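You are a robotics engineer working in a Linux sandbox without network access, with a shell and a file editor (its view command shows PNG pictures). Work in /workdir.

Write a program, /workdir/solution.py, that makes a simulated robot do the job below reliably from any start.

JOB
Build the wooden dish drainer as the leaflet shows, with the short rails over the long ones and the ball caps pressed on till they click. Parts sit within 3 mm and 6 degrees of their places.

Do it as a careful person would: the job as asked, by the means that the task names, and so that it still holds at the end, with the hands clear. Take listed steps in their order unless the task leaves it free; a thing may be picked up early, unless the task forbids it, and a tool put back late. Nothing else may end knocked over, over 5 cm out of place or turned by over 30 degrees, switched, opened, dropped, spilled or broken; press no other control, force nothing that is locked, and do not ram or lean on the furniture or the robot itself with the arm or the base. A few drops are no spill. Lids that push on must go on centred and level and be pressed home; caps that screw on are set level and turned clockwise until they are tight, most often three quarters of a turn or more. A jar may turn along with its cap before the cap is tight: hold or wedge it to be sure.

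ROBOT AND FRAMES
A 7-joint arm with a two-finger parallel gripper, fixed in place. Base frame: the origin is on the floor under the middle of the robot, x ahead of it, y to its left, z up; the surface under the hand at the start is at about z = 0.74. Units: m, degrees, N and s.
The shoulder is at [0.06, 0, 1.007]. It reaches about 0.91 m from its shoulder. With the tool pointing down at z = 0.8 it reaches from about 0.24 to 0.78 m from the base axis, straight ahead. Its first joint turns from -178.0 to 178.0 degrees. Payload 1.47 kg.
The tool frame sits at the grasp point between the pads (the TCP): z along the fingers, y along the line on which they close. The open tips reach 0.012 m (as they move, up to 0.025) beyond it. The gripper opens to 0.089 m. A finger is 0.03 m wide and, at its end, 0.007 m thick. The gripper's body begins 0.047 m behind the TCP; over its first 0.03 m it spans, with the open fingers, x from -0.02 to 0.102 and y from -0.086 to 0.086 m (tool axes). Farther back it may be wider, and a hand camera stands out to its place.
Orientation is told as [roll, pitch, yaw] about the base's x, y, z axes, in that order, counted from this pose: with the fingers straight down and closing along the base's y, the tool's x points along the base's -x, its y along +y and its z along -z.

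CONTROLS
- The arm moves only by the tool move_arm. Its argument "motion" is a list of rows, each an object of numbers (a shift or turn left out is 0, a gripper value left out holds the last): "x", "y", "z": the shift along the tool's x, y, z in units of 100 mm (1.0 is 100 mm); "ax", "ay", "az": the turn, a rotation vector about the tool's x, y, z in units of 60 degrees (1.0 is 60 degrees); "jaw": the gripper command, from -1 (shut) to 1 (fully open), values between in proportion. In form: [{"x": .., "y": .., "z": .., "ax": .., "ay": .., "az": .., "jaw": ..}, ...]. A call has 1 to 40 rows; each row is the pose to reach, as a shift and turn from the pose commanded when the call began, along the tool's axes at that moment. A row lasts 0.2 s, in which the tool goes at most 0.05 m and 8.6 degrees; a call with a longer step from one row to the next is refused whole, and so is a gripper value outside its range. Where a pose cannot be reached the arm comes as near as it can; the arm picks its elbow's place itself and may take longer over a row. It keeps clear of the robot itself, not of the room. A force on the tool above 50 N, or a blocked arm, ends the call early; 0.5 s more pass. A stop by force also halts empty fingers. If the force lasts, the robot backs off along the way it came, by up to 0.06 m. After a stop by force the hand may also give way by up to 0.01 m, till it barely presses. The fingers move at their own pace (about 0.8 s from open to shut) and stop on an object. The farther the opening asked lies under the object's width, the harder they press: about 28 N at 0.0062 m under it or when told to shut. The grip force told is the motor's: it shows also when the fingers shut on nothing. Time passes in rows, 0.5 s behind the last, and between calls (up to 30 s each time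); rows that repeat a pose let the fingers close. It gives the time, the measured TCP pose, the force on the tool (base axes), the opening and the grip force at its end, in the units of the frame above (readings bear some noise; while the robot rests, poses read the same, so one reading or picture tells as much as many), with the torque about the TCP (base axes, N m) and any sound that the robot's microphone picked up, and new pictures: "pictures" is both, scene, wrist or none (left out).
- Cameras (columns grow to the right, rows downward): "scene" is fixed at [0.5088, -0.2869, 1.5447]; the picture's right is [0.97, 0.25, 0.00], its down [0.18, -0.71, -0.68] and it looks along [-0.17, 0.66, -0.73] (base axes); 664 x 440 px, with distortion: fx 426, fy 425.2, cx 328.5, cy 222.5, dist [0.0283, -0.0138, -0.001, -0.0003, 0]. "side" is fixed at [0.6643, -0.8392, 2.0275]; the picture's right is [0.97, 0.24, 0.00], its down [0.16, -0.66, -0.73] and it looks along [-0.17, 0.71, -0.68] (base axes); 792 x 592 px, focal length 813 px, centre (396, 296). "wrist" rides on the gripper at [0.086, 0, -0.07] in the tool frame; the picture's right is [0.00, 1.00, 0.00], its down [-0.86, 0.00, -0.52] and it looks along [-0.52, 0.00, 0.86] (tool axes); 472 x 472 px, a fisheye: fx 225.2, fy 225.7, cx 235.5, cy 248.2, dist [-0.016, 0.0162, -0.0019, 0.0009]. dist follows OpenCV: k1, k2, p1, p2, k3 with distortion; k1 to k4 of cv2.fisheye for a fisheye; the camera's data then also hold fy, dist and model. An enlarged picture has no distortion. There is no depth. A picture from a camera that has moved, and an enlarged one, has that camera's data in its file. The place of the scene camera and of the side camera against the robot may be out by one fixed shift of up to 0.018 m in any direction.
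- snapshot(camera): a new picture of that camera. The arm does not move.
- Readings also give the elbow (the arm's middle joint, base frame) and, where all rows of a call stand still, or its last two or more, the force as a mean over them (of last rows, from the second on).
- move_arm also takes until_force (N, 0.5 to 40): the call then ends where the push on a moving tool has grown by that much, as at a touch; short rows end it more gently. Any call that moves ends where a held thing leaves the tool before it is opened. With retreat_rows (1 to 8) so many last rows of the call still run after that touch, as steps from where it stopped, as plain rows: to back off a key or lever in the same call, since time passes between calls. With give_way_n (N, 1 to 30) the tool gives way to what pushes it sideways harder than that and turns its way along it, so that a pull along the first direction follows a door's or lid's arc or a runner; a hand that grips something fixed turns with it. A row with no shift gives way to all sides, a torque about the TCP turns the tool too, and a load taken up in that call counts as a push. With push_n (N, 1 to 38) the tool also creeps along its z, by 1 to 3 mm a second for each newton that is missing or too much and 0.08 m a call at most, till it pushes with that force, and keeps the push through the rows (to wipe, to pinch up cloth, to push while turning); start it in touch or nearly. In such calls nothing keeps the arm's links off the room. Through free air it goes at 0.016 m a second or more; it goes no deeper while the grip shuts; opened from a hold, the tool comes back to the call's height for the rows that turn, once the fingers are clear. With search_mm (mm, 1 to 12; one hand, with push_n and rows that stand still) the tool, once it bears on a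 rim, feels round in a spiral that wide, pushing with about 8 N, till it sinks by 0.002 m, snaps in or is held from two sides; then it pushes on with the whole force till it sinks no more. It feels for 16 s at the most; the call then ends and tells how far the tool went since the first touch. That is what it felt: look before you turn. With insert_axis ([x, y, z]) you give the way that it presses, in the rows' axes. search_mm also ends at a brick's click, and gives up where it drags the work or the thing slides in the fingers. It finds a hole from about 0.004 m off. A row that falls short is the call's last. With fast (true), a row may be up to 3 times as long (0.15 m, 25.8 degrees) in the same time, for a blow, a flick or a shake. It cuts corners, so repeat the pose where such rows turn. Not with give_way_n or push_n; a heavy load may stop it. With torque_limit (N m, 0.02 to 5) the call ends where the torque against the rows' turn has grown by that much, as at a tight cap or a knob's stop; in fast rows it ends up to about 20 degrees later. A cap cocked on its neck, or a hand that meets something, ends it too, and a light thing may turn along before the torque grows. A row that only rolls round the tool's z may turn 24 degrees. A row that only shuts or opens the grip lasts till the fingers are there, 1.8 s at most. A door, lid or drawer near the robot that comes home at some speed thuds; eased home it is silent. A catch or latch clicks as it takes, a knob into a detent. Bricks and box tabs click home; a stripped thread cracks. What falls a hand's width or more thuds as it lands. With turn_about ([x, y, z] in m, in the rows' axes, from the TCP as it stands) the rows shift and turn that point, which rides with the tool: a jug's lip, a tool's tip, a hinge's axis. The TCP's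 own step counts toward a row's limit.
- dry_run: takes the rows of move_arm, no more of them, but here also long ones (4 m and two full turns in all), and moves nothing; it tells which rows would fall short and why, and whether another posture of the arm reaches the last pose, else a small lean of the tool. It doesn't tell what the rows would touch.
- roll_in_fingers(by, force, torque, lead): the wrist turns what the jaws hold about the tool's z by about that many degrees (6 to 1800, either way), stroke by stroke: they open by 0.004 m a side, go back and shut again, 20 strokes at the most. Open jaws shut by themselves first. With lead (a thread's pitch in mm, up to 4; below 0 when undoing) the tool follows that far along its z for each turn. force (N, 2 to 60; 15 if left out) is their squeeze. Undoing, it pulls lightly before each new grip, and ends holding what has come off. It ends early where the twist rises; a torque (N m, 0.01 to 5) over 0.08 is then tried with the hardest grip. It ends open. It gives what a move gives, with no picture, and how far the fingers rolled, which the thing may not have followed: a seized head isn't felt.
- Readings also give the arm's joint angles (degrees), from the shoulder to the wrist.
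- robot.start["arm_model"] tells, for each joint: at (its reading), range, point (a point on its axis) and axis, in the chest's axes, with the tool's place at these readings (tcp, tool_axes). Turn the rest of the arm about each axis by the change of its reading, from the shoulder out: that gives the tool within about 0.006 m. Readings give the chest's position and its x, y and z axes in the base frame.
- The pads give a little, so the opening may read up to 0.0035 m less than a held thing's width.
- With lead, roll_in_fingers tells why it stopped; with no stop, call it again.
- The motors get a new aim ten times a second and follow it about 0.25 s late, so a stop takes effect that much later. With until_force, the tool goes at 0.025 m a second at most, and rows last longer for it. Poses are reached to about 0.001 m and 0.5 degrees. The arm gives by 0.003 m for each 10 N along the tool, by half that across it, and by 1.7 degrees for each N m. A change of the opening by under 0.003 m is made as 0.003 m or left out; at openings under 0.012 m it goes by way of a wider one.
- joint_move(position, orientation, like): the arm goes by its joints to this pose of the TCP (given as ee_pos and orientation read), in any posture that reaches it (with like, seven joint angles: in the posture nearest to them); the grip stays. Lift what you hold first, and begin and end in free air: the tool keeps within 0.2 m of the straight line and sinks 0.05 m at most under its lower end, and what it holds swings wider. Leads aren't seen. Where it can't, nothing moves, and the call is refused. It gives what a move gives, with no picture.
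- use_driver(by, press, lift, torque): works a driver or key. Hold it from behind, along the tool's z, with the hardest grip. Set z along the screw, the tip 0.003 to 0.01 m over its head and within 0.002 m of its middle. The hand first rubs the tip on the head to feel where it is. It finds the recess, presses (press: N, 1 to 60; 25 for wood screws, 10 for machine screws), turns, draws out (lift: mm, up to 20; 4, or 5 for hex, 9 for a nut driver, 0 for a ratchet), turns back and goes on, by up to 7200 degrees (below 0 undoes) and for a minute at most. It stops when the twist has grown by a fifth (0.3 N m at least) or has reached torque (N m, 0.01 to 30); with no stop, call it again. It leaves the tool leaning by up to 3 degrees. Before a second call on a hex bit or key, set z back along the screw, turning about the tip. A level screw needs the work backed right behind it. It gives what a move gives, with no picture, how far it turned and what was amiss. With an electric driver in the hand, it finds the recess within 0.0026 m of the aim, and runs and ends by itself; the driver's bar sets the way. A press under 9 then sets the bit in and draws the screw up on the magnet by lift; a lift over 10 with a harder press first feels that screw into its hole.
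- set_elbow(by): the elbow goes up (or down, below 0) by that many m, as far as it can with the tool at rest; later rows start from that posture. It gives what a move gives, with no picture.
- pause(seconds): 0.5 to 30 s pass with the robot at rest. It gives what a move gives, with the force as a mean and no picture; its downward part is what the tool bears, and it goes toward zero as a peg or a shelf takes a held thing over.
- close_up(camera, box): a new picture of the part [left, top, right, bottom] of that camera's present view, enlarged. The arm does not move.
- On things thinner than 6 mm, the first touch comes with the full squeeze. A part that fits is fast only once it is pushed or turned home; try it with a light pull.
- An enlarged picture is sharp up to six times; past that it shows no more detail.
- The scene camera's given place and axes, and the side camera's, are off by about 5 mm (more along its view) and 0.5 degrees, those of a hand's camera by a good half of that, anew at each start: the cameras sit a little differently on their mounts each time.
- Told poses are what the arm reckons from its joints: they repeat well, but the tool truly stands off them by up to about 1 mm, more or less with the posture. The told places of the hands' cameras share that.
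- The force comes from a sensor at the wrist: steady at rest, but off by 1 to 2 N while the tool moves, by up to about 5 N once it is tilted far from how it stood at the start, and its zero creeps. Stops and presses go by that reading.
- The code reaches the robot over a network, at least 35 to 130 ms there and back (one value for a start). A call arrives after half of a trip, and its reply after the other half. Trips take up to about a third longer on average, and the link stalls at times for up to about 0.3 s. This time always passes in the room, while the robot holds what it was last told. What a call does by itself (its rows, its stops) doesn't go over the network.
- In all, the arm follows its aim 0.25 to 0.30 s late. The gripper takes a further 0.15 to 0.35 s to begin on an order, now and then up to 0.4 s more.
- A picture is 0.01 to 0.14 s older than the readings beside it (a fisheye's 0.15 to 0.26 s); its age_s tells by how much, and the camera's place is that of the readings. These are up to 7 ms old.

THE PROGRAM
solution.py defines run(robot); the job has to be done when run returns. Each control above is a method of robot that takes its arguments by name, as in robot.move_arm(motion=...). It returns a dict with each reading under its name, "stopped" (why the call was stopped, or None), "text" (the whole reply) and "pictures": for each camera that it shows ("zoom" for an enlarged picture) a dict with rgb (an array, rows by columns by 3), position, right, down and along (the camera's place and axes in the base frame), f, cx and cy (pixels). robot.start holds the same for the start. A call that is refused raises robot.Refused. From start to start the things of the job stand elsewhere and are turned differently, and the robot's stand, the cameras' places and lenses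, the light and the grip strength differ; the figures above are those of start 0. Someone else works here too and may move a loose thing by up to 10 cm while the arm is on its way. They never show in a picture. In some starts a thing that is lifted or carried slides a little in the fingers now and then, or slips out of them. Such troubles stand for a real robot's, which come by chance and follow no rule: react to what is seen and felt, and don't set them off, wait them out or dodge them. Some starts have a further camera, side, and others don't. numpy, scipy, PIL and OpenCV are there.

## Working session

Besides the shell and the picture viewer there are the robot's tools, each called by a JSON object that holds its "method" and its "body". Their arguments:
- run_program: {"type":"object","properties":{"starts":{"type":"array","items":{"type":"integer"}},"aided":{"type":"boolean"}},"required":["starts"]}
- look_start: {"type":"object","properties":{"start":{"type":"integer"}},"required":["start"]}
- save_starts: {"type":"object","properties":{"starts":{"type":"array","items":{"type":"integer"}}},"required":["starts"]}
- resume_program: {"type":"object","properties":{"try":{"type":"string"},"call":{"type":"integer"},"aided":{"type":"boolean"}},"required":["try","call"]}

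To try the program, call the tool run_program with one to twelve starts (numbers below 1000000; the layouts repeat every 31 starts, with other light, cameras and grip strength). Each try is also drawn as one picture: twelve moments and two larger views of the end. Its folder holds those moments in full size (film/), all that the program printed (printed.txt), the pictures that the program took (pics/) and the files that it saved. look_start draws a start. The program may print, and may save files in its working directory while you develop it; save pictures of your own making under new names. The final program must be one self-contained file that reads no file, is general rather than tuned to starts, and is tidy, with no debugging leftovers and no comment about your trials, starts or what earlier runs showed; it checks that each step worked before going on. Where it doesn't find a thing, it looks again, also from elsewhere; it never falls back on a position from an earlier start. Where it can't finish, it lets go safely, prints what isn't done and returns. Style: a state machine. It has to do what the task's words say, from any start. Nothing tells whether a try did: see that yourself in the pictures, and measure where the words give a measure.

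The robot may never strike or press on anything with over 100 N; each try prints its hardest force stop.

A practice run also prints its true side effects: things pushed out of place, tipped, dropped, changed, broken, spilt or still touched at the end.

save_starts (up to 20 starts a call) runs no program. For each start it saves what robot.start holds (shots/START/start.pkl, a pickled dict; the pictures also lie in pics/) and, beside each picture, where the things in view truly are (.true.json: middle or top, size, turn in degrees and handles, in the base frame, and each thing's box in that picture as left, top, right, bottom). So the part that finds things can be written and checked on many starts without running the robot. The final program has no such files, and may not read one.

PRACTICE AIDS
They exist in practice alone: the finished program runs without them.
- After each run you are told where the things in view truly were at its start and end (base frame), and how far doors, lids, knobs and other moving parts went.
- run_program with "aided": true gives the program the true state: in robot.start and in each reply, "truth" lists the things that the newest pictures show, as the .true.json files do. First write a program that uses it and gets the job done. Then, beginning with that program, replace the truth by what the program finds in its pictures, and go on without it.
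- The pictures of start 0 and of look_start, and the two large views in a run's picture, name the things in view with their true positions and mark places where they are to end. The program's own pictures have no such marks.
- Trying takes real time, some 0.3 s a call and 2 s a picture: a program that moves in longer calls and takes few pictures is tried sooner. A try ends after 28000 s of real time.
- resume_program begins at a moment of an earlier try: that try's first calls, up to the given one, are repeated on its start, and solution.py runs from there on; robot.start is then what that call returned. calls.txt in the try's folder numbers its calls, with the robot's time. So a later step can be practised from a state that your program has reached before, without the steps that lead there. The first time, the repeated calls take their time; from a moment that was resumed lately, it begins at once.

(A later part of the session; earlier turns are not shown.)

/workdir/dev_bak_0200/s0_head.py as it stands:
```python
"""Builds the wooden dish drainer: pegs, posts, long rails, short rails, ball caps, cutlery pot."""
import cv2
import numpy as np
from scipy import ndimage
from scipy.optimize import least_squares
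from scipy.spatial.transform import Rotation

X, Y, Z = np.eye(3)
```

```bash
cd /workdir; cat dev/s0_head.py dev/s1_geom.py dev/s4_arm.py dev/s6_pilot.py
```

```text
"""Builds the wooden dish drainer: pegs, posts, long rails, short rails, ball caps, cutlery pot."""
from collections import namedtuple

import cv2
import numpy as np
from scipy import ndimage
from scipy.optimize import least_squares
from scipy.spatial.transform import Rotation

X, Y, Z = np.eye(3)


# ---------------------------------------------------------------- geometry

def unit(v):
    return v / (np.linalg.norm(v, axis=-1, keepdims=True) + 1e-12)


def wrap(degrees):
    return (degrees + 180.0) % 360.0 - 180.0


def turn(axis, degrees):
    """Rotation matrix (or stack of them) about a unit axis."""
    return Rotation.from_rotvec(np.multiply.outer(degrees, axis), degrees=True).as_matrix()


def bearing(v):
    return np.degrees(np.arctan2(v[..., 1], v[..., 0]))


def level(degrees):
    """Horizontal unit vector with that bearing."""
    a = np.radians(degrees)
    return np.stack([np.cos(a), np.sin(a), np.zeros_like(a)], -1)


def angle_between(a, b):
    return np.degrees(np.arccos(np.clip(np.sum(unit(a) * unit(b), -1), -1, 1)))


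def at_height(p, z):
    return np.array([p[0], p[1], z])


def axes_along(axis):
    """A frame with its z along an axis and its y level."""
    side = unit(np.cross(Z, axis) + 1e-7 * Y)
    return np.column_stack([np.cross(side, axis), side, axis])


def tool_axes(heading, lean=0.0):
    """Tool pointing down, its x along `heading`, the fingers leaning that way by `lean` degrees."""
    return turn(Z, heading) @ np.diag([1.0, -1.0, -1.0]) @ turn(Y, lean)


class Pose:
    """A rigid placement; `a @ b` chains two, `a(points)` maps points."""

    def __init__(self, p=(0, 0, 0), R=None):
        self.p = np.array(p, float)
        self.R = np.eye(3) if R is None else np.array(R, float)

    @staticmethod
    def flat(x, y, z, yaw):
        return Pose((x, y, z), turn(Z, yaw))

    def __call__(self, points):
        return np.asarray(points) @ self.R.T + self.p

    def __matmul__(self, other):
        product = self.R @ other.R
        return Pose(self(other.p), 1.5 * product - 0.5 * product @ product.T @ product)  # stays orthonormal

    def inverse(self):
        return Pose(-self.R.T @ self.p, self.R.T)

    def shifted(self, by):
        return Pose(self.p + by, self.R)

    def nudged(self, step):
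        """Moved along its own axes by step[:3] (mm) and turned about them by step[3:] (degrees)."""
        return self @ Pose(step[:3] / 1000, Rotation.from_rotvec(step[3:], degrees=True).as_matrix())

    def gap_to(self, other):
        """Distance and angle to another pose."""
        angle = Rotation.from_matrix(self.R.T @ other.R).magnitude()
        return np.linalg.norm(self.p - other.p), np.degrees(angle)

    @property
    def yaw(self):
        return bearing(self.R[:, 0])


# ---------------------------------------------------------------- the arm

UPPER_ARM, FOREARM, FOREARM_KINK, WRIST_OFFSET, HAND_LENGTH = 0.2977, 0.3512, 12.75, 0.076, 0.247
FULL_GAP = 0.0889
POINTING_DOWN = np.diag([-1.0, 1.0, -1.0])


def tip_reach(gap):
    """How far the finger tips stand beyond the TCP at an opening."""
    return np.sqrt(0.055 ** 2 - (gap / 2 - 0.009) ** 2) - 0.030


def hand_boxes(gap):
    """The hand's solids in the tool frame, fingers first."""
    tip, inner, here = tip_reach(gap), gap / 2, Pose()
    boxes = []
    for s in (1, -1):
        boxes += [Box(here, (-0.016, s * inner, tip - 0.011), (0.016, s * (inner + 0.0075), tip)),
                  Box(here, (-0.016, s * inner, tip - 0.038), (0.016, s * (inner + 0.015), tip - 0.010))]
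    for s in (1, -1):
        boxes += [Box(here, (-0.018, s * (inner + 0.004), tip - 0.055), (0.018, s * (inner + 0.026), tip - 0.036)),
                  Box(here, (-0.016, s * (inner + 0.004), -0.085), (0.016, s * (0.056 + gap / 3), tip - 0.052))]
    return boxes + [Box(here, (-0.021, -0.052, -0.080), (0.021, 0.052, -0.046)),
                    Box(here, (-0.038, -0.052, -0.170), (0.038, 0.052, -0.080)),
                    Box(here, (-0.064, -0.020, -0.120), (-0.030, 0.020, -0.076)),
                    Box(here, (0.068, -0.020, -0.105), (0.110, 0.020, -0.046)),
                    Box(here, (0.030, -0.010, -0.135), (0.090, 0.010, -0.085))]


def skin(boxes, spacing=0.011):
    """Points spread over the surfaces of boxes."""
    points = []
    for box in boxes:
        ticks = [np.linspace(-h, h, max(2, int(np.ceil(2 * h / spacing)) + 1)) for h in box.half]
        grid = np.stack(np.meshgrid(*ticks), -1).reshape(-1, 3)
        points.append(box.pose(grid[np.any(np.isclose(np.abs(grid), box.half), 1)]))
    return np.vstack(points)


class Posture:
    """How the arm stands, with its elbow up, for a tool pose."""

    def __init__(self, shoulder, pose):
        axis = pose.R[:, 2]
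        self.flange = pose.p - HAND_LENGTH * axis
        forearm = unit((self.flange - shoulder) * [1, 1, 0])
        for _ in range(6):
            offset = unit(forearm - (forearm @ axis) * axis)
            self.wrist = self.flange - WRIST_OFFSET * offset
            way = self.wrist - shoulder
            self.span = np.linalg.norm(way)
            out = unit(way * [1, 1, 0])
            cosine = (UPPER_ARM ** 2 + self.span ** 2 - FOREARM ** 2) / (2 * UPPER_ARM * self.span)
            rise = np.arcsin(way[2] / self.span) + np.arccos(np.clip(cosine, -1, 1))
            self.elbow = shoulder + UPPER_ARM * (np.cos(rise) * out + np.sin(rise) * Z)
            dip = np.arctan2((self.wrist - self.elbow)[2], (self.wrist - self.elbow) @ out) - np.radians(FOREARM_KINK)
            forearm = np.cos(dip) * out + np.sin(dip) * Z
        self.bend = np.degrees(np.arccos(forearm @ axis))
        self.swivel = np.degrees(np.arccos(np.clip(np.cross(axis, offset) @ np.cross(out, Z), -1, 1)))
        self.roll = np.degrees(np.arctan2(-offset @ pose.R[:, 1], offset @ pose.R[:, 0]))

    @property
    def easy(self):
        """Within reach and well away from the joints' limits and the wrist's dead point."""
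        return 0.19 < self.span < 0.636 and 18 < self.bend < 150 and self.swivel < 85 and abs(self.roll) < 155

    @property
    def possible(self):
        """Good enough to pass through."""
        return 0.17 < self.span < 0.642 and 10 < self.bend < 160 and self.swivel < 100 and abs(self.roll) < 168

    def spine(self):
        """Points along the middle of the wrist and forearm."""
        return np.vstack([np.linspace(self.flange, self.wrist, 3), np.linspace(self.wrist, self.elbow, 6)])


class Arm:
    """Moves the tool in the base frame and keeps the latest readings."""

    def __init__(self, robot):
        self.robot = robot
        self.shoulder = np.array(robot.start["chest position"]) + robot.start["arm_model"]["point"][1]
        self.jaw, self.clicked = 1.0, False
        self.read(robot.start)
        self.aim = self.pose

    def read(self, reply):
        turned = Rotation.from_euler("xyz", reply["orientation"], degrees=True).as_matrix()
        self.pose = Pose(reply["ee_pos"], turned @ POINTING_DOWN)
        self.force = np.array(reply.get("mean force", reply["wrist_force"]))
        self.torque = np.array(reply["wrist_torque"])
        self.gap = reply["finger_gap"]
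        self.joints = np.array(reply["joint angles"])
        self.clicked |= any(sound in str(reply.get("heard")) for sound in ("snap", "click"))
        self.reply = reply

    def posture(self, pose):
        return Posture(self.shoulder, pose)

    def polar(self, pose):
        """A pose as bearing, radius, height, lean (two) and twist, all told from the shoulder's axis."""
        out = pose.p - self.shoulder
        local = turn(Z, -bearing(out)) @ pose.R
        lean = unit(np.cross(-Z, local[:, 2])) * angle_between(-Z, local[:, 2])
        twist = bearing(Rotation.from_rotvec(-lean, degrees=True).apply(local[:, 0]))
        return np.array([bearing(out), np.hypot(out[0], out[1]), pose.p[2], lean[0], lean[1], twist])

    def from_polar(self, polar):
        heading, radius, z, lean_x, lean_y, twist = polar
        lean = Rotation.from_rotvec([lean_x, lean_y, 0], degrees=True).as_matrix()
        return Pose(at_height(self.shoulder + radius * level(heading), z), turn(Z, heading) @ lean @ tool_axes(twist))

    def run(self, poses, **options):
        """Sends poses as rows. Returns why the arm stopped early, or None."""
        for first in range(0, len(poses), 40):
            batch, back = poses[first:first + 40], self.aim.inverse()
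            rows = []
            for pose in batch:
                step = back @ pose
                values = np.r_[step.p * 10, Rotation.from_matrix(step.R).as_rotvec(degrees=True) / 60]
                rows.append(dict(zip(("x", "y", "z", "ax", "ay", "az"), values.tolist()), jaw=self.jaw))
            self.read(self.robot.move_arm(motion=rows, **options))
            stopped = self.reply["stopped"]
            if stopped and "on the row's line" in stopped:
                way = unit(batch[-1].p - self.aim.p)
                self.aim = Pose(self.aim.p + way * (way @ (self.pose.p - self.aim.p)), batch[-1].R)
            elif stopped or "push_n" in options or "give_way_n" in options:
                self.aim = self.pose
            else:
                self.aim = batch[-1]
            if stopped:
                return stopped
        return None

    def resync(self):
        """At rest in free air: draws the reckoned aim to within the joints' play of the measured pose."""
        shift, swing = self.aim.p - self.pose.p, Rotation.from_matrix(self.pose.R.T @ self.aim.R).as_rotvec(True)
        self.aim = self.pose.nudged(np.r_[0, 0, 0, swing.clip(-0.15, 0.15)]).shifted(shift.clip(-0.0004, 0.0004))

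    def line(self, goal, step=0.02, rest=0, **options):
        """A straight move in rows of at most `step`, then `rest` rows standing still."""
        distance, angle = self.aim.gap_to(goal)
        count = int(max(1, np.ceil(distance / step), np.ceil(angle / 5)))
        swing = Rotation.from_matrix(self.aim.R.T @ goal.R).as_rotvec()
        poses = [Pose(self.aim.p + t * (goal.p - self.aim.p), self.aim.R @ Rotation.from_rotvec(t * swing).as_matrix())
                 for t in np.arange(1, count + 1) / count]
        return self.run(poses + [goal] * rest, **options)

    def press(self, force, rows, **options):
        """Bears straight down with a steady force."""
        return self.run([self.aim] * rows, push_n=force, insert_axis=(-self.aim.R[2]).tolist(), **options)

    def ease(self, idle):
        """Backs off till the force is back at `idle`, its reading in free air."""
        for _ in range(4):
            load = self.force - idle
            if np.linalg.norm(load) < 1.5:
                break
            self.line(self.aim.shifted(load * [0.00015, 0.00015, 0.0005]), 0.005, rest=2)
        self.resync()

    def set_gap(self, gap):
        self.jaw = float(np.clip(2 * gap / FULL_GAP - 1, -1, 1))

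    def grip(self, gap):
        """Opens or shuts the fingers at rest."""
        self.set_gap(gap)
        self.run([self.aim] * 3)

    def wait(self, seconds):
        self.read(self.robot.pause(seconds=seconds))

    def raise_elbow(self):
        """Undoes the sideways drift of the elbow."""
        if abs(wrap(self.joints[2])) > 20:
            self.read(self.robot.set_elbow(by=0.1))
            self.resync()

    def jump(self, goal):
        """Goes to a pose by the joints, into the elbow-up posture."""
        angles = Rotation.from_matrix(goal.R @ POINTING_DOWN).as_euler("xyz", degrees=True)
        heading, *_, twist = self.polar(goal)
        self.read(self.robot.joint_move(position=goal.p.tolist(), orientation=angles.tolist(),
                                        like=[float(heading), -15, 0, 115, 0, 65, float(-twist)]))
        self.aim = self.pose if self.reply["stopped"] else goal


# ---------------------------------------------------------------- planning moves

class Setback(Exception):
    """A step could not be carried out as planned."""


# The tool pose for taking a part, its width there, the opening to come with, and where to set it down, if anywhere.
Plan = namedtuple("Plan", "cost hold width opening rest", defaults=(np.inf, None, None, None, None))

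# A way for a part to slide, and where to push it: at `contact`, or up to `play` beside that.
Push = namedtuple("Push", "cost way length contact play")

# A move of the shut fingers, with the shift that it should give to a part.
Stroke = namedtuple("Stroke", "start end shift is_rolling")


class Pilot:
    """Chooses tool poses that keep clear of things, and takes the arm from one to the next."""

    HEADROOM = 0.02
    LEANS = np.arange(-30, 91, 5)
    GRADE_COST = (np.inf, 50.0, 8.0, 2.5, 0.6, 0.0)

    def __init__(self, arm, world):
        self.arm, self.world = arm, world
        self.load = self.grip = self.width = None
        self.rng = np.random.default_rng(0)

    def holds(self):
        return abs(self.arm.gap - self.width) < 0.004

    def check_load(self):
        if not self.holds():
            raise Setback(f"a {self.load.kind.name} slipped out of the fingers")

    def let_go(self):
        self.load.pose = self.arm.pose @ self.grip
        self.arm.grip(self.load.kind.opening)
        self.load = None

    def cloud(self, *gaps):
        """Points on the hand at some openings, in the tool frame."""
        return skin([box for gap in gaps for box in hand_boxes(gap)])

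    def carried_boxes(self):
        """The hand and its load, in the tool frame."""
        load = [box.moved(self.grip) for box in self.load.kind.boxes] if self.load else []
        return hand_boxes(self.arm.gap) + load

    def lifted(self, pose, cloud, relief):
        """The pose raised until it is in free air."""
        return pose.shifted(max(0.0, self.HEADROOM - relief.headroom(pose(cloud))) * Z)

    def cost(self, pose, cloud, relief, rise):
        """How awkward a pose is, with a straight lift by `rise`; infinite if it is not to be used."""
        if pose.R[2, 2] > -0.1 or abs(pose.R[2, 1]) > 0.45 or relief.headroom(pose(cloud), 0) < 0:
            return np.inf
        low = self.arm.posture(pose)
        if not low.possible:
            return np.inf
        high = self.arm.posture(pose.shifted(rise * Z))
        if not high.possible or relief.headroom(low.spine()) < 0.09:
            return np.inf
        strain = max(0.0, max(low.span, high.span) - 0.615) * 100 + max(0.0, 30 - min(low.bend, high.bend)) / 10
        strain += abs(low.roll) / 120 + low.swivel / 60 + (0 if low.easy and high.easy else 25)
        return strain + self.GRADE_COST[relief.grade(pose(cloud))]

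    def best_hold(self, kind, pose, grasp, cloud, relief, rise):
        """The cheapest (cost, tool pose) for a grasp on a part at a pose, over the part's symmetries."""
        tools = [pose @ spin @ grasp.tool for spin in kind.spins]
        return min(((self.cost(tool, cloud, relief, rise), tool) for tool in tools), key=lambda option: option[0])

    def plan(self, part, goal):
        """How to take a part: straight to `goal` if that goes well, or else to a place from where it does."""
        best = self.plan_seating(part, goal)
        for slack, worth_trying in ((part.kind.opening - part.kind.width, 25), (0.005, 100)):
            if best.cost > worth_trying:
                best = min(best, self.plan_shift(part, slack), key=lambda plan: plan.cost)
        return best

    def plan_seating(self, part, goal):
        """The plan for taking a part so that it can also be put at `goal`."""
        kind, best = part.kind, Plan()
        cloud, relief = self.cloud(kind.width, kind.opening), self.world.relief(part)
        for grasp in sorted(kind.grasps, key=lambda grasp: grasp.cost):
            cost = grasp.cost + (30 + part.tilt if kind is CAP and part.tilt > 1 else 0)
            if cost < best.cost:
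                taking, tool = self.best_hold(kind, part.pose, grasp, cloud, relief, 0.07)
                if cost + taking < best.cost:
                    cost += taking + self.best_hold(kind, goal, grasp, cloud, relief, 0.07)[0]
                    best = min(best, Plan(cost, tool, kind.width, kind.opening), key=lambda plan: plan.cost)
        return best

    def plan_shift(self, part, slack):
        """The plan for setting a part down elsewhere, as upright as can be, with the fingers `slack` wider than it."""
        kind, best, options = part.kind, Plan(), []
        relief, narrow = self.world.relief(part), slack < 0.01
        clouds = {width: self.cloud(width, width + slack) for width in {grasp.width for grasp in kind.shifts}}
        for pose, grasps in [(part.pose, kind.shifts), (CAP.pose_at(part.middle, Z), CAP.scoops)][:1 + (kind is CAP)]:
            for grasp in grasps:
                cost, tool = self.best_hold(kind, pose, grasp, clouds[grasp.width], relief, 0.06)
                if np.isfinite(cost):
                    grip = grasp.tool.inverse() if pose is part.pose else tool.inverse() @ part.pose
                    tilts = angle_between(tool_axes(0, self.LEANS) @ grip.R[:, 2], Z)
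                    options += [(cost + grasp.cost + 10 * narrow + kind.unrest(tilt) + abs(lean) / 30,
                                 tool, grasp.width, grip, lean) for lean, tilt in zip(self.LEANS, tilts)]
        cloud = self.cloud(kind.width, kind.opening)
        for cost, tool, width, grip, lean in sorted(options, key=lambda option: option[0])[:150]:
            if cost < best.cost - 1:
                extra, rest = self._resting_place(part, grip, lean, cloud, relief)
                best = min(best, Plan(cost + extra, tool, width, width + slack, rest), key=lambda plan: plan.cost)
        return best

    def plan_push(self, part):
        """A level stroke of the shut fingers that frees a part, or None."""
        cloud, relief = skin(hand_boxes(0.0), 0.007), self.world.relief()
        for push in sorted(self._pushes(part), key=lambda push: push.cost):
            for stroke in self._strokes(part, push):
                start, end = stroke.start, stroke.end
                if (relief.headroom(start(cloud), 1) > 0.001
                        and all(self.arm.posture(pose).easy for pose in (start, end, start.shifted(0.06 * Z)))
                        and all(self.world.clearance(start(cloud) + t * (end.p - start.p), part).min() > 0.0015
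                                for t in np.linspace(1, 0, 3 + int(start.gap_to(end)[0] / 0.006)))):
                    return stroke
        return None

    def _strokes(self, part, push):
        """Random strokes for a push: those that roll a ball under the finger tips, then those against a part's side."""
        rng, shift = self.rng, push.length * push.way
        for _ in range(80 * (part.kind is CAP)):
            axes = turn(level(rng.uniform(0, 360)), rng.uniform(0, 6)) @ tool_axes(rng.uniform(0, 360))
            if np.all(np.abs(shift @ axes)[:2] < [0.026, 0.0125]):
                start = Pose(part.middle + (CAP.width / 2 + 0.004) * Z - shift / 2 - tip_reach(0.0) * axes[:, 2], axes)
                yield Stroke(start, start.shifted(2 * shift - 0.004 * Z), shift, True)
        for steepest in np.repeat((5, 15, 25, 35, 50), (100, 100, 150, 300, 300)):
            contact = push.contact + rng.uniform(-1, 1) * min(1, steepest / 35) * push.play
            touch = self._fingers_at(contact + rng.uniform(-0.009, 0.003) * Z, push.way, steepest)
            overhang = max(0.0, -touch.R[:, 2] @ push.way)
            if overhang < steepest / 50:
                start = touch.shifted(-rng.uniform(0.006, 0.011 + 0.04 * overhang) * push.way)
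                yield Stroke(start, touch.shifted(shift), shift, False)

    def _pushes(self, part):
        """The pushes along which a part is free to slide."""
        kind, world, axis = part.kind, self.world, part.pose.R @ part.kind.axis
        cloud, relief, floor = self.cloud(kind.width + 0.005), world.relief(part), world.floor()
        stations = part.middle + np.outer(kind.spine[0], axis)
        least = np.minimum(world.clearance(stations, part), kind.spine[1]) - 0.002
        pose, grasps = (CAP.pose_at(part.middle, Z), CAP.scoops) if kind is CAP else (part.pose, kind.shifts)
        holds = [pose @ spin @ grasp.tool for grasp in grasps for spin in kind.spins if grasp.width == kind.width]
        holds = [tool for tool in holds if tool.R[2, 2] < -0.7 and abs(tool.R[2, 1]) < 0.45]
        holds = [holds[i] for i in self.rng.permutation(len(holds))[:600]]
        hands = np.reshape([tool(cloud) for tool in holds], (-1, len(cloud), 3))
        farthest = max(0.05, world.outlying(part.middle))
        for way in level(bearing(axis) + np.arange(0, 360, 15)):
            if kind is CAP or abs(way @ axis) < 0.3:
                touch = part.middle - kind.width / 2 * way, (kind.length / 2 - 0.003) * axis * (kind is not CAP)
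            elif abs(way @ axis) > 0.85:
                touch = part.middle - np.sign(way @ axis) * kind.length / 2 * axis, 0.0
            else:
                continue
            for length in (0.012, 0.02, 0.03, 0.045, 0.07, 0.11, 0.17)[:5 if kind is CAP else 7]:
                path, goal = stations + np.linspace(0, length, 20)[:, None, None] * way, part.middle + length * way
                if np.any(world.clearance(path, part) < least) or world.outlying(goal) > farthest:
                    break
                free = np.flatnonzero(np.all(hands[..., 2] > relief.ground(hands + length * way) + 0.001, 1))
                costs = [self.cost(holds[i].shifted(length * way), cloud, relief, 0.06) for i in free[:20]]
                cost = min(costs + [200 - 600 * length]) + 60 / (1 + len(free)) + 60 * length + self.rng.uniform(0, 3)
                if floor.ground(goal) < floor.ground(part.middle) - 0.005:
                    cost += 60 if way @ unit(goal - self.arm.shoulder) < -0.3 else 10
                yield Push(cost, way, length, *touch)

    def _fingers_at(self, point, way, steepest):
        """A random pose of the shut hand whose leading tip edge lies across a point.

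        It leans outward as far as the arm's reach demands, and by up to `steepest` to any side.
        """
        quarter, out = self.rng.integers(4), (point - self.arm.shoulder) * [1, 1, 0]
        lean = (np.clip(300 * (np.linalg.norm(out) - 0.69), 0, 60) * level(bearing(out) - 90)
                + self.rng.uniform(0, steepest) * level(self.rng.uniform(0, 360)))
        axes = turn(unit(lean), np.linalg.norm(lean)) @ tool_axes(bearing(way) + 90 * quarter)
        ahead = (X, Y, -X, -Y)[quarter]
        edge = (ahead + self.rng.uniform(-0.8, 0.8) * np.cross(Z, ahead)) * [0.015, 0.007, 0] + tip_reach(0.0) * Z
        return Pose(point - axes @ edge, axes)

    def plan_rest(self):
        """The tool pose that sets the load down safely, as it sits in the hand now; or None."""
        kind = self.load.kind
        cloud, relief = self.cloud(kind.width, kind.opening), self.world.relief(self.load)
        tilts = {lean: angle_between(tool_axes(0, lean) @ self.grip.R[:, 2], Z) for lean in range(-30, 91)}
        for lean in sorted(tilts, key=lambda lean: (kind.unrest(tilts[lean]), abs(lean))):
            rest = self._resting_place(self.load, self.grip, lean, cloud, relief)[1]
            if rest:
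                return rest
        return None

    def _resting_place(self, part, grip, lean, cloud, relief):
        """The cheapest (cost, tool pose) that sets a held part down with the tool at a lean."""
        kind, best = part.kind, (np.inf, None)
        held = Pose(R=tool_axes(0, lean)) @ grip
        spots = [(0.0, spot) for spot in self.world.cups()] if kind is CAP else []
        if kind is not CAP or angle_between(held.R[:, 2], Z) < 16:
            spots += [(4.0, spot) for base in self.world.bases for spot in base.pose(base.spots)]
        stance = Pose(kind.sag(held.R @ kind.axis).max() * Z - held(kind.middle), tool_axes(0, lean))
        drop = np.clip(0.0015 - stance(cloud)[:, 2].min(), 0, 0.005 * (kind is CAP))
        body = grip(skin(kind.boxes)) if kind is not CAP else grip(kind.middle[None])
        for cost, spot in spots:
            cost += 4 * np.linalg.norm(spot - part.middle) + 300 * drop
            if cost < best[0] and relief.ground(spot, 3) < spot[2] + 0.001:
                for heading in range(0, 360, 20):
                    tool = Pose(spot + drop * Z, turn(Z, heading)) @ stance
                    if relief.headroom(tool(body), 2) > -0.003:
                        best = min(best, (cost + self.cost(tool, cloud, relief, 0.06), tool), key=lambda o: o[0])
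        return best

    def placing_pose(self, goal):
        """The tool pose that puts the load, as it sits in the hand now, at `goal`; or None."""
        kind = self.load.kind
        cloud, relief = self.cloud(kind.width, kind.opening), self.world.relief(self.load)
        tools = [goal @ spin @ self.grip.inverse() for spin in kind.spins]
        costs = [self.cost(tool, cloud, relief, 0.06) for tool in tools]
        return tools[np.argmin(costs)] if np.isfinite(min(costs)) else None

    def pressing_pose(self, cap):
        """The most upright tool pose that sets the shut finger tips on a cap."""
        cloud, relief = self.cloud(0.0), self.world.relief(cap)
        options = [self.best_hold(CAP, cap.pose, grasp, cloud, relief, 0.04) for grasp in CAP.presses]
        return min(options, key=lambda option: option[0] + angle_between(option[1].R[:, 2], -Z) / 5)[1]

    def aligned(self, goal):
        """The tool pose, nearest the present one, that puts the load at `goal`."""
        spin = (goal.inverse() @ self.arm.pose @ self.grip).yaw
        spin = spin if self.load.kind.is_round else 180 * round(spin / 180)
        return goal @ Pose(R=turn(Z, spin)) @ self.grip.inverse()

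    def is_ready(self, goal):
        """Whether only a small turn of the tool is left to line the load up with `goal`."""
        return self.arm.pose.gap_to(self.aligned(goal))[1] < 4

    def route(self, goal, cloud, relief):
        """Rows that swing the tool round the base to `goal`, over whatever stands between; or None."""
        start, end = self.arm.polar(self.arm.aim), self.arm.polar(goal)
        end[0] = start[0] + wrap(end[0] - start[0])
        t = np.linspace(0, 1, 31)[:, None]
        for pull in (0.0, 0.15, 0.4, 0.7, 1.0):
            path = start + t * (end - start)
            homing = pull * np.sin(np.pi * t).clip(0) ** 0.7
            path[:, 1:2] += homing * (0.46 - path[:, 1:2])
            path[:, 3:5] *= 1 - homing ** 2
            floor = np.array([self.lifted(self.arm.from_polar(point), cloud, relief).p[2] for point in path])
            floor = np.minimum(np.maximum.accumulate(floor), np.maximum.accumulate(floor[::-1])[::-1])
            path[:, 2] = np.maximum(floor, np.maximum(np.r_[floor[0], floor[:-1]], np.r_[floor[1:], floor[-1]]))
            path = np.vstack([start, path, end])
            poses = [self.arm.from_polar(point) for point in path]
            if all(self.arm.posture(pose).possible for pose in poses[1:]):
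                return self._pace(path, poses)
        return None

    def _pace(self, path, poses):
        """Cuts a path into rows, starting and ending gently."""
        steps = np.array([a.gap_to(b) for a, b in zip(poses, poses[1:])]) / [0.03, 6.5]
        marks = np.r_[0, np.cumsum(steps.max(1) + 1e-6)]
        count = int(marks[-1]) + 3
        speed = np.minimum(1, np.minimum(np.arange(1, count + 1), np.arange(count, 0, -1)) / 2.5)
        times = np.cumsum(speed) / speed.sum() * marks[-1]
        return [self.arm.from_polar(point) for point in np.array([np.interp(times, marks, c) for c in path.T]).T]

    def travel(self, goal, gap=None):
        """Goes to the free air at or over a pose and comes to rest there, opening the fingers to `gap`."""
        cloud = skin(self.carried_boxes() + (hand_boxes(gap) if gap else []))
        relief = self.world.relief(self.load)
        goal = self.lifted(goal, cloud, relief)
        rows = self.route(goal, cloud, relief)
        if rows is None:
            raise Setback("no free way")
        if gap:
            self.arm.set_gap(gap)
        stopped = self.arm.run(rows + [goal] * 2)
        if stopped:
            raise Setback(stopped)
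        self.arm.resync()

    def rise(self, least=0.0):
        """Straight up into free air."""
        start = self.arm.aim.shifted(least * Z)
        goal = self.lifted(start, skin(self.carried_boxes()), self.world.relief(self.load))
        stopped = self.arm.line(goal, 0.012, rest=2)
        if stopped:
            raise Setback(stopped)
        self.arm.resync()
```

```bash
cd /workdir; cat dev/s5_things.py
```

```text
# ---------------------------------------------------------------- the kit (metres)

TABLE = 0.74
BOARD_TOP, TRAY_TOP = TABLE + 0.024, TABLE + 0.012
HOLE_DEPTH, BLOCK_HEIGHT, TENON = 0.018, 0.018, 0.016
HERE = Pose()

PEG_HOLES = [(x, y) for y in (0.04, -0.04) for x in (-0.088, -0.044, 0.0)]
CORNER_HOLES = [(x, y) for y in (0.102, -0.102) for x in (-0.132, 0.132)]
RECESS, RECESS_RADIUS = (0.072, 0.0), 0.0303
TRAY_PEGS = [(x, y) for y in (-0.018, 0.042) for x in (-0.07, 0.0, 0.07)]
TRAY_POSTS = [(x, 0.122) for x in (-0.087, -0.029, 0.029, 0.087)]
TRAY_POT = (0.0, -0.1, 0.0)

BOARD_EDGES = np.vstack([rectangle_edges(0.3, 0.24, 0, BRIGHT, 0.01), arc_edges((*RECESS, 0), RECESS_RADIUS, DARK, 32)]
                        + [arc_edges((x, y, 0), 0.0072, DARK, 16) for x, y in PEG_HOLES + CORNER_HOLES])
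TRAY_EDGES = rectangle_edges(0.236, 0.324, 0, DARK, 0.01, corner=0.016)
LEAFLET_TOP = np.array([0, 0.15, 0.26])
LEAFLET_EDGES = np.vstack([line_edges(-0.21 * X, 0.21 * X, -Y, BRIGHT, 0.012)]
                          + [edge_rows(np.outer(np.repeat([0.1, 0.3, 0.5, 0.7], 3), LEAFLET_TOP) + 0.21 * s * X,
                                       unit(LEAFLET_TOP), s * X, BRIGHT) for s in (1, -1)])


def round_boxes(radius, low, high):
    """Boxes that together fill an upright cylinder."""
    if radius < 0.008:
        return [Box(HERE, (-radius, -radius, low), (radius, radius, high))]
    return [Box(Pose.flat(0, 0, 0, yaw), (-radius, -0.41 * radius, low), (radius, 0.41 * radius, high))
            for yaw in (0, 45, 90, 135)]


def overshoot_marks(axis, across, half_length, radius):
    """Marks just past both ends of a long thing, where its outline must not run on."""
    return np.array([[*(end * (half_length + beyond) * axis + side * radius * across), *axis, -0.025]
                     for end in (1, -1) for side in (1, -1) for beyond in (0.011, 0.023)])


class Grasp:
    """The tool's pose in a part's frame: the point `contact` lies `depth` from the tips and `aside` along the pads."""

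    def __init__(self, width, contact, lean, depth, aside=0.0, cost=0.0, cant=0.0):
        self.tool = Pose(contact, tool_axes(0, lean) @ turn(X, cant)) @ Pose((-aside, 0, depth - tip_reach(width)))
        self.width, self.cost = width, cost


class Kind:
    """What all parts of one sort share.

    `grasps` serve to seat a part and `shifts` to set it down elsewhere; `spins` leave its shape unchanged;
    `spine` holds distances from its middle along its `axis`, and its radii there.
    """

    is_round = True
    is_green = is_reversible = False

    def usable(self, grasps):
        """Those grasps in which the part touches the fingers alone, and only where it is held."""
        body = skin(self.boxes)
        return [grasp for grasp in grasps
                if all(box.distance(grasp.tool.inverse()(body)).min() > (-0.001 if i < 4 else 0.003)
                       for i, box in enumerate(hand_boxes(grasp.width)))]

    def sag(self, axes):
        """How far each station of the spine reaches below the part's middle."""
        along, radii = self.spine
        return radii * np.sqrt(np.clip(1 - axes[..., 2:] ** 2, 0, 1)) - along * axes[..., 2:]

    def resting_height(self, relief, middles, axes):
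        """The lowest that the middle can lie, for many placements."""
        stations = middles[:, None] + self.spine[0][:, None] * axes[:, None]
        return np.max(relief.ground(stations) + self.sag(axes), 1)


class Turned(Kind):
    """A turned part; its frame is at its foot, with z along it. `sections` (radius, from z, to z) enclose it."""

    axis = Z

    def __init__(self, name, profile, sections, mark_count):
        self.name, self.edges, self.height, self.length = name, profile.edges, profile.height, profile.height
        self.width = 2 * profile.radius
        self.opening = min(self.width + 0.018, FULL_GAP)
        self.middle = self.height / 2 * Z
        self.boxes = [box for section in sections for box in round_boxes(*np.array(section) / 1000)]
        self.spins = [Pose(R=turn(Z, angle)) for angle in range(0, 360, 15)]
        stations = np.vstack([np.linspace(a, b, 2 + int(abs(b[1] - a[1]) / 0.015))[1:]
                              for a, b in zip(profile.corners, profile.corners[1:])])
        self.spine = stations[:, 1] - self.height / 2, stations[:, 0]
        sketches = [profile.edges(self.middle + 0.22 * turn(Y, angle) @ Z) for angle in range(2, 180, 4)]
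        usual = np.mean([len(edges) for edges in sketches])
        self.marks = np.array([np.column_stack([edges[np.linspace(0, len(edges) - 1, mark_count).astype(int), :6],
                                                np.full(mark_count, len(edges) / usual / mark_count)])
                               for edges in sketches])
        self.marks[..., :3] -= self.middle

    def pose_at(self, middle, axis):
        return Pose(middle, axes_along(axis)) @ Pose(-self.middle)

    def outline(self, middles, axes, eye):
        """Points, tangents and weights of the edges that show from `eye`, for many placements."""
        side = unit(np.cross(axes, eye - middles))
        frames = np.stack([np.cross(side, axes), side, axes], 1)
        marks = self.marks[np.minimum(angle_between(axes, eye - middles) // 4, 44).astype(int)]
        return middles[:, None] + marks[..., :3] @ frames, marks[..., 3:6] @ frames, marks[..., 6]


class Rod(Turned):
    """A long turned part that is held `hold` above its foot."""

    def __init__(self, name, profile, sections, hold, leans, is_reversible=False, is_green=False):
        super().__init__(name, profile, sections, 26)
        self.is_green, self.is_reversible = is_green, is_reversible
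        if is_reversible:
            self.spins += [Pose(self.height * Z, turn(X, 180)) @ spin for spin in self.spins]
        beyond = overshoot_marks(Z, Y, self.height / 2, sections[0][0] / 1000)
        self.marks = np.concatenate([self.marks, np.broadcast_to(beyond, (len(self.marks), *beyond.shape))], 1)
        self.grasps = [Grasp(self.width, hold * Z, lean, 0.014, cost=abs(lean) / 30) for lean in leans]
        _, low, high = np.array(max(sections)) / 1000
        holds = [(self.width, z, abs(hold - z) * 80) for z in hold + 0.016 * np.arange(-5, 2)
                 if low - 0.002 < z < high + 0.002]
        if len(sections) > 1:
            holds += [(sections[-1][0] / 500, self.height - inset, 30) for inset in (0.004, 0.01)]
        self.shifts = self.usable(Grasp(width, z * Z, lean, depth, aside, cost + abs(aside) * 200)
                                  for width, z, cost in holds for lean, depth, aside in self.slants(profile.radius))

    @staticmethod
    def slants(radius):
        """(lean, depth, aside) that keep the fingers' corners off the ground when the rod lies flat."""
        found = [(lean, 0.012, 0.0) for lean in (0, 20, 40, -20)]
        for lean in (-90, -75, -55, -45, -35, -30, 55, 65, 70, 75, 80, 90):
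            tip = np.radians(90 - abs(lean))
            for room in (min(radius - 0.0017, 0.02), 0.004):
                depth = min(0.014, max(0.003, room / 2), room) if tip else min(room, 0.014)
                overhang = np.clip((room - depth * np.cos(tip)) / (np.sin(tip) + 1e-9), 0, 0.016) if tip else 0.016
                found.append((lean, depth, np.sign(lean) * (0.016 - overhang)))
        return found

    @staticmethod
    def likely_axes(rng, count):
        """Directions in which a dropped rod tends to lie."""
        draw = rng.random(count)
        rise = np.select([draw < 0.1, draw < 0.55, draw < 0.85], [89.9, 0, rng.normal(0, 12, count)],
                         rng.uniform(-80, 80, count))
        return unit(level(rng.uniform(0, 360, count)) + np.tan(np.radians(rise))[:, None] * Z)

    @staticmethod
    def unrest(tilt):
        """The cost of setting a rod down at a tilt, for the sake of what remains to do."""
        return 0.0 if tilt < 1 else 70.0 if abs(tilt - 90) < 1 else np.inf


class Cap(Turned):
    """A ball with a flat and a hole. Its `scoops` take it from above in a tight place, however it is turned."""

    is_green = True

    def __init__(self):
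        dome = [(13 * np.cos(a), 12.3 + 13 * np.sin(a)) for a in np.radians(range(0, 91, 15))]
        profile = Profile([(0, 12), (4.7, 12), (4.7, 0), (9, 0), (12.2, 5)] + dome, (2, 3, 5))
        super().__init__("ball cap", profile, [(13, 0, 25.3)], 64)
        self.grasps = [Grasp(self.width, self.middle, lean, depth, aside - lean * 0.00012,
                             abs(lean) / 25 + abs(aside) * 200 + (0.008 - depth) * 500)
                       for lean in (0, 10, 20, 30, 40, -10) for depth in (0.008, 0.005) for aside in (0, 0.007, -0.007)]
        self.shifts = [Grasp(self.width, self.middle, lean, 0.005, aside, (aside * 200 + 0.4) ** 2)
                       for lean in range(-180, 180, 5) for aside in (-0.011, -0.007, -0.003, 0.002, 0.007, 0.011)]
        self.scoops = [Grasp(self.width, self.middle, lean, 0.003, aside, 20 + abs(aside) * 400, cant)
                       for lean in range(-30, 41, 10) for aside in np.linspace(-0.012, 0.012, 7)
                       for cant in (0, 12, -12, 24, -24)]
        self.presses = [Grasp(self.width, self.middle, lean, -self.width / 2) for lean in (0, 10, 20, 30)]

    @staticmethod
    def likely_axes(rng, count):
        return unit(np.where(rng.random((count, 1)) < 0.05, Z + 0.001 * X, rng.normal(size=(count, 3))))

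    @staticmethod
    def unrest(tilt):
        """Up to a small tilt a cap drops onto its flat; above that it has to be turned again."""
        return tilt / 4 if tilt < 16 else 20 + tilt / 2


class Rail(Kind):
    """A flat bar with a hole at each end; its frame is under its middle, with x along it."""

    axis = X
    spins = [HERE, Pose(R=turn(Z, 180))]
    is_round, is_reversible = False, True
    width, height, opening = 0.024, 0.010, 0.042

    def __init__(self, name, length):
        self.name, self.length = name, length
        self.middle = self.height / 2 * Z
        self.boxes = [Box(HERE, (-length / 2, -0.012, 0), (length / 2, 0.012, self.height))]
        self.spine = np.linspace(-0.5, 0.5, 31) * length, self.height / 2
        self.holes = [s * (length / 2 - 0.014) for s in (1, -1)]
        self.top_edges = self._face(self.height, 0.005, 24)
        face = self._face(self.height / 2, 0.03, 4)[:, :6]
        self.marks = np.vstack([np.column_stack([face, np.full(len(face), 1 / len(face))]),
                                overshoot_marks(X, Y, length / 2, 0.012)])
        self.grasps = [Grasp(self.width, (x, 0, 0.005), lean, depth, -0.0002 * lean,
                             abs(x - 0.03) * 20 + abs(lean) / 30 + (0.008 - depth) * 600)
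                       for x in (-0.04, 0.0, 0.03, 0.045) for lean in (0, 10, 20, 30, -10) for depth in (0.008, 0.003)]
        self.shifts = [Grasp(self.width, (x, 0, 0.005), lean, 0.003, -0.0003 * lean, abs(x) * 40 + abs(lean) / 30)
                       for x in np.linspace(-0.4, 0.4, 9) * length for lean in (0, 15, 30, -15)]

    def _face(self, z, spacing, count):
        return np.vstack([rectangle_edges(self.length, self.width, z, BRIGHT, spacing)]
                         + [arc_edges((x, 0, z), 0.005, DARK, count) for x in self.holes])

    def edges(self, eye):
        return self.top_edges

    def pose_at(self, middle, axis):
        return Pose(middle, axes_along(axis) @ turn(Y, -90)) @ Pose(-self.middle)

    def outline(self, middles, axes, eye):
        side = unit(np.cross(Z, axes))
        frames = np.stack([axes, side, np.cross(axes, side)], 1)
        return middles[:, None] + self.marks[:, :3] @ frames, self.marks[:, 3:6] @ frames, self.marks[:, 6]

    @staticmethod
    def likely_axes(rng, count):
        slope = rng.normal(0, 0.2, (count, 1)) * (rng.random((count, 1)) < 0.6)
        return unit(level(rng.uniform(0, 360, count)) + slope * Z)

    @staticmethod
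    def unrest(tilt):
        return 0.0 if tilt < 1 else np.inf


PEG = Rod("peg", Profile([(0, 0), (4.5, 0), (6, 1.5), (6, 108.5), (4.5, 110), (0, 110)], (4,)),
          [(6, 0, 110)], 0.094, (0, 10, 20, 30, -10), is_reversible=True)
POST = Rod("post", Profile([(0, 0), (4.5, 0), (6, 1.5), (6, 16), (10, 16), (10, 62), (4.5, 62), (4.5, 91.5), (3, 93),
                            (0, 93)], (5, 8)),
           [(6, 0, 16), (10, 16, 62), (4.5, 62, 93)], 0.047, (0, 10, 20, 30, 40, -10))
POT = Rod("cutlery pot", Profile([(0, 0), (29.5, 0), (29.5, 110), (27, 110), (27, 3), (0, 3)], (2, 3)),
          [(29.5, 0, 110)], 0.096, (0, 10, -10), is_green=True)
CAP = Cap()
LONG_RAIL, SHORT_RAIL = Rail("long rail", 0.292), Rail("short rail", 0.232)

TRAY_RODS = [(PEG, Pose((x, y, 0))) for x, y in TRAY_PEGS] + [(POST, Pose((x, y, 0.002))) for x, y in TRAY_POSTS]
TRAY_RAILS = [(kind, Pose.flat(x, 0, 0.01, 90))
              for kind, x in zip((LONG_RAIL, SHORT_RAIL) * 2, (-0.084, -0.028, 0.028, 0.084))]


class Seat:
    """A part's place in the board's frame, and how far above it the part first meets its hole or pin."""

    def __init__(self, kind, pose, entry):
        self.kind, self.pose, self.entry = kind, pose, entry


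SEATS = ([Seat(PEG, Pose((x, y, -HOLE_DEPTH)), HOLE_DEPTH) for x, y in PEG_HOLES]
         + [Seat(POST, Pose((x, y, -TENON)), TENON) for x, y in CORNER_HOLES]
         + [Seat(LONG_RAIL, Pose((0, y, 0.046)), 0.031) for y in (0.102, -0.102)]
         + [Seat(SHORT_RAIL, Pose.flat(x, 0, 0.056, 90), 0.021) for x in (-0.132, 0.132)]
         + [Seat(CAP, Pose((x, y, 0.066)), 0.011) for x, y in CORNER_HOLES]
         + [Seat(POT, Pose((*RECESS, -HOLE_DEPTH)), HOLE_DEPTH)])


class Base:
    """The board or a tray. Its frame is on its top face; `spots` are places on it where a part can be set down."""

    def __init__(self, name, top, extents, spots):
        self.name, self.top, self.spots = name, top, np.array(spots)
        self.shape = [Box(HERE, low, high) for low, high in extents]
        self.pose = None

    def boxes(self):
        return [box.moved(self.pose) for box in self.shape] if self.pose else []


KNOWN, ROUGH, LOST = "known", "roughly known", "lost"


class Part:
    """One piece of the kit: where it is believed to be, how well that is known, and its seat once it is in."""

    def __init__(self, kind, pose, base=None, status=KNOWN):
        self.kind, self.pose, self.base, self.status = kind, pose, base, status
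        self.seat = None
        self.is_pressed = False

    @property
    def middle(self):
        return self.pose(self.kind.middle)

    @property
    def tilt(self):
        return angle_between(self.pose.R[:, 2], Z)

    def ends(self):
        """Groups of points on it that are worth a close view."""
        if self.kind.is_round:
            return [self.pose([(0, 0, 0), self.kind.height * Z])]
        return [self.pose([(x, 0, 0), (0.7 * x, 0, 0)]) for x in self.kind.holes]

    def boxes(self):
        if self.status == LOST:
            return [Box(Pose(at_height(self.middle, TABLE)), (-0.1, -0.1, 0), (0.1, 0.1, 0.03 + self.kind.height))]
        return [box.moved(self.pose) for box in self.kind.boxes]


class World:
    """What is known about the things on the table."""

    def __init__(self):
        plate = ((-0.118, -0.162, -0.012), (0.118, 0.162, 0))
        self.board = Base("board", BOARD_TOP, [((-0.15, -0.12, -0.024), (0.15, 0.12, 0))],
                          [(x, y, 0) for x in (-0.066, 0.03, 0.085) for y in (-0.07, 0.07)])
        self.peg_tray = Base("peg tray", TRAY_TOP, [plate, ((-0.088, -0.036, 0), (0.088, 0.060, BLOCK_HEIGHT)),
                                                    ((-0.105, 0.105, 0), (0.105, 0.139, BLOCK_HEIGHT))],
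                             [(x, -0.085, 0) for x in (-0.07, 0, 0.07)]
                             + [(x, 0.012, BLOCK_HEIGHT) for x in (-0.035, 0.035)])
        self.rail_tray = Base("rail tray", TRAY_TOP,
                              [plate] + [((-0.107, y - 0.005, 0), (0.107, y + 0.005, 0.01)) for y in (0.07, -0.07)],
                              [(x, y, 0) for x in (-0.07, 0, 0.07) for y in (-0.115, 0, 0.115)])
        self.bases = [self.board, self.peg_tray, self.rail_tray]
        self.leaflet = None
        self.parts = []

    def stock(self):
        """Lists the parts that come on the trays."""
        for base, kit in ((self.peg_tray, TRAY_RODS), (self.rail_tray, TRAY_RAILS)):
            self.parts += [Part(kind, base.pose @ pose, base) for kind, pose in kit]

    def empty_seats(self):
        return [seat for seat in SEATS if all(part.seat is not seat for part in self.parts)]

    def seat_under(self, part):
        """The empty seat in which a part is found to sit, or None."""
        kind = part.kind
        for seat in self.empty_seats():
            pose = self.board.pose @ seat.pose
            swing = angle_between(pose.R @ kind.axis, part.pose.R @ kind.axis)
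            if (seat.kind is kind and np.linalg.norm(pose(kind.middle) - part.middle) < 0.0025
                    and min(swing, 180 - swing if kind.is_reversible else swing) < 5):
                return seat
        return None

    def edges(self, base):
        """The level edges by which a base, with what it still carries, is recognised."""
        if base is self.board:
            return np.vstack([BOARD_EDGES] + [place_edges(part.kind.top_edges, part.seat.pose)
                                              for part in self.parts if part.seat and not part.kind.is_round])
        kit = TRAY_RODS if base is self.peg_tray else TRAY_RAILS
        rows = [TRAY_EDGES]
        for kind, pose in kit:
            there = not self.parts or any(part.base is base and part.pose.gap_to(base.pose @ pose)[0] < 0.01
                                          for part in self.parts)
            if there and kind.is_round:
                radius, z = (0.006, 0.110) if kind is PEG else (0.010, 0.062)
                rows.append(arc_edges(pose(z * Z), radius, BRIGHT, 10))
            elif there:
                rows.append(place_edges(kind.top_edges[::2], pose))
            elif kind.is_round:
                rows.append(arc_edges(at_height(pose.p, BLOCK_HEIGHT), 0.0072, DARK, 10))
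        return np.vstack(rows)

    def low_solids(self):
        return [box for base in self.bases for box in base.boxes()]

    def leaflet_solids(self):
        return [Box(self.leaflet, (-0.215, 0.15 * t - 0.004, 0), (0.215, 0.17, 0.26 * t + 0.026))
                for t in np.arange(0, 1, 0.1) if self.leaflet]

    def solids(self, *left_out):
        parts = [box for part in self.parts if part not in left_out for box in part.boxes()]
        return self.low_solids() + self.leaflet_solids() + parts

    def decoys(self, *left_out):
        """The known things that show green."""
        parts = [part for part in self.parts if part.kind.is_green and part not in left_out]
        return self.leaflet_solids() + [box for part in parts for box in part.boxes()]

    def recess(self):
        """The middle of the floor of the pot's recess."""
        return self.board.pose((*RECESS, -HOLE_DEPTH)) if self.board.pose else None

    def floor(self):
        """The relief of the bare table, board and trays."""
        return Relief(self.low_solids(), self.recess())

    def relief(self, *left_out):
        return Relief(self.solids(*left_out), self.recess())

    def clearance(self, points, *left_out):
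        """How far points are from the table and the things on it, also under overhangs."""
        board, *others = self.solids(*left_out)
        local = points - self.recess()
        hollow = np.minimum(RECESS_RADIUS - np.linalg.norm(local[..., :2], axis=-1), local[..., 2])
        centre = points.reshape(-1, 3).mean(0)
        near = np.linalg.norm(points - centre, axis=-1).max() + 0.03
        return np.min([points[..., 2] - TABLE, np.maximum(board.distance(points), hollow)]
                      + [box.distance(points) for box in others if box.distance(centre) < near], 0)

    def outlying(self, point):
        """How far a point is from the board and the trays, where the table is sure to be."""
        return min(box.distance(point) for box in self.low_solids())

    def sockets(self, kind, centre, radius):
        """The poses, within `radius` of `centre`, in which a part would sit in a hole or on pins."""
        poses = [self.board.pose @ seat.pose for seat in self.empty_seats() if seat.kind is kind]
        if kind in (PEG, POST):
            mouths = np.vstack([self.cups(), self.board.pose([(x, y, 0) for x, y in PEG_HOLES + CORNER_HOLES])])
            poses = [Pose(mouth - (HOLE_DEPTH if kind is PEG else TENON) * Z) for mouth in mouths]
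            poses = [pose for pose in poses if all(np.linalg.norm(part.pose.p - pose.p) > 0.005 or part.status != KNOWN
                                                   for part in self.parts)]
        return [pose for pose in poses if np.linalg.norm((pose(kind.middle) - centre)[:2]) < radius]

    def cups(self):
        """The mouths of the holes in the peg tray's blocks; they cradle a ball."""
        return self.peg_tray.pose([(x, y, BLOCK_HEIGHT) for x, y in TRAY_PEGS + TRAY_POSTS])

    def move(self, base, pose):
        """Takes a new pose for a base; what it carries goes along."""
        for part in self.parts:
            if part.base is base:
                part.pose = pose @ base.pose.inverse() @ part.pose
        base.pose = pose


class Relief:
    """A height map of the obstacles, widened by several margins. All approaches are from straight above."""

    CELL, CELLS = 0.002, 1100
    MARGINS = (0.0, 0.002, 0.006, 0.012, 0.024)

    def __init__(self, boxes, recess):
        top = np.full((self.CELLS, self.CELLS), TABLE, np.float32)
        for corners in sorted((piece.wires(2) for box in boxes for piece in self._pieces(box)),
                              key=lambda corners: corners[:, 2].max()):
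            cv2.fillConvexPoly(top, cv2.convexHull(self.cells(corners)), float(corners[:, 2].max()))
        if recess is not None:
            ticks = (np.arange(self.CELLS) - self.CELLS / 2) * self.CELL
            inside = np.hypot(ticks - recess[0], ticks[:, None] - recess[1]) < RECESS_RADIUS + 0.001
            top[inside & (top < BOARD_TOP + 0.001)] = recess[2]
        sizes = [2 * round(margin / self.CELL) + 1 for margin in self.MARGINS]
        self.maps = [cv2.dilate(top, cv2.getStructuringElement(cv2.MORPH_ELLIPSE, (n, n))) for n in sizes]

    @staticmethod
    def _pieces(box):
        """A sloping box cut into short lengths, so that its low end does not count as high."""
        longest = np.eye(3)[np.argmax(box.half)]
        count = 8 if 0.05 < abs(box.pose.R[2] @ longest) < 0.95 else 1
        half = box.half * (1 - longest + longest / count)
        return [Box(box.pose @ Pose((2 * k + 1 - count) * half * longest), -half, half) for k in range(count)]

    def cells(self, points):
        return np.clip(np.round(points[..., :2] / self.CELL + self.CELLS / 2), 0, self.CELLS - 1).astype(np.int32)

    def ground(self, points, grade=0):
        cells = self.cells(points)
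        return self.maps[grade][cells[..., 1], cells[..., 0]]

    def headroom(self, points, grade=-1):
        return np.min(points[:, 2] - self.ground(points, grade))

    def grade(self, points):
        """How many of the margins the points keep."""
        return sum(self.headroom(points, grade) > 0.0008 for grade in range(len(self.MARGINS)))
```

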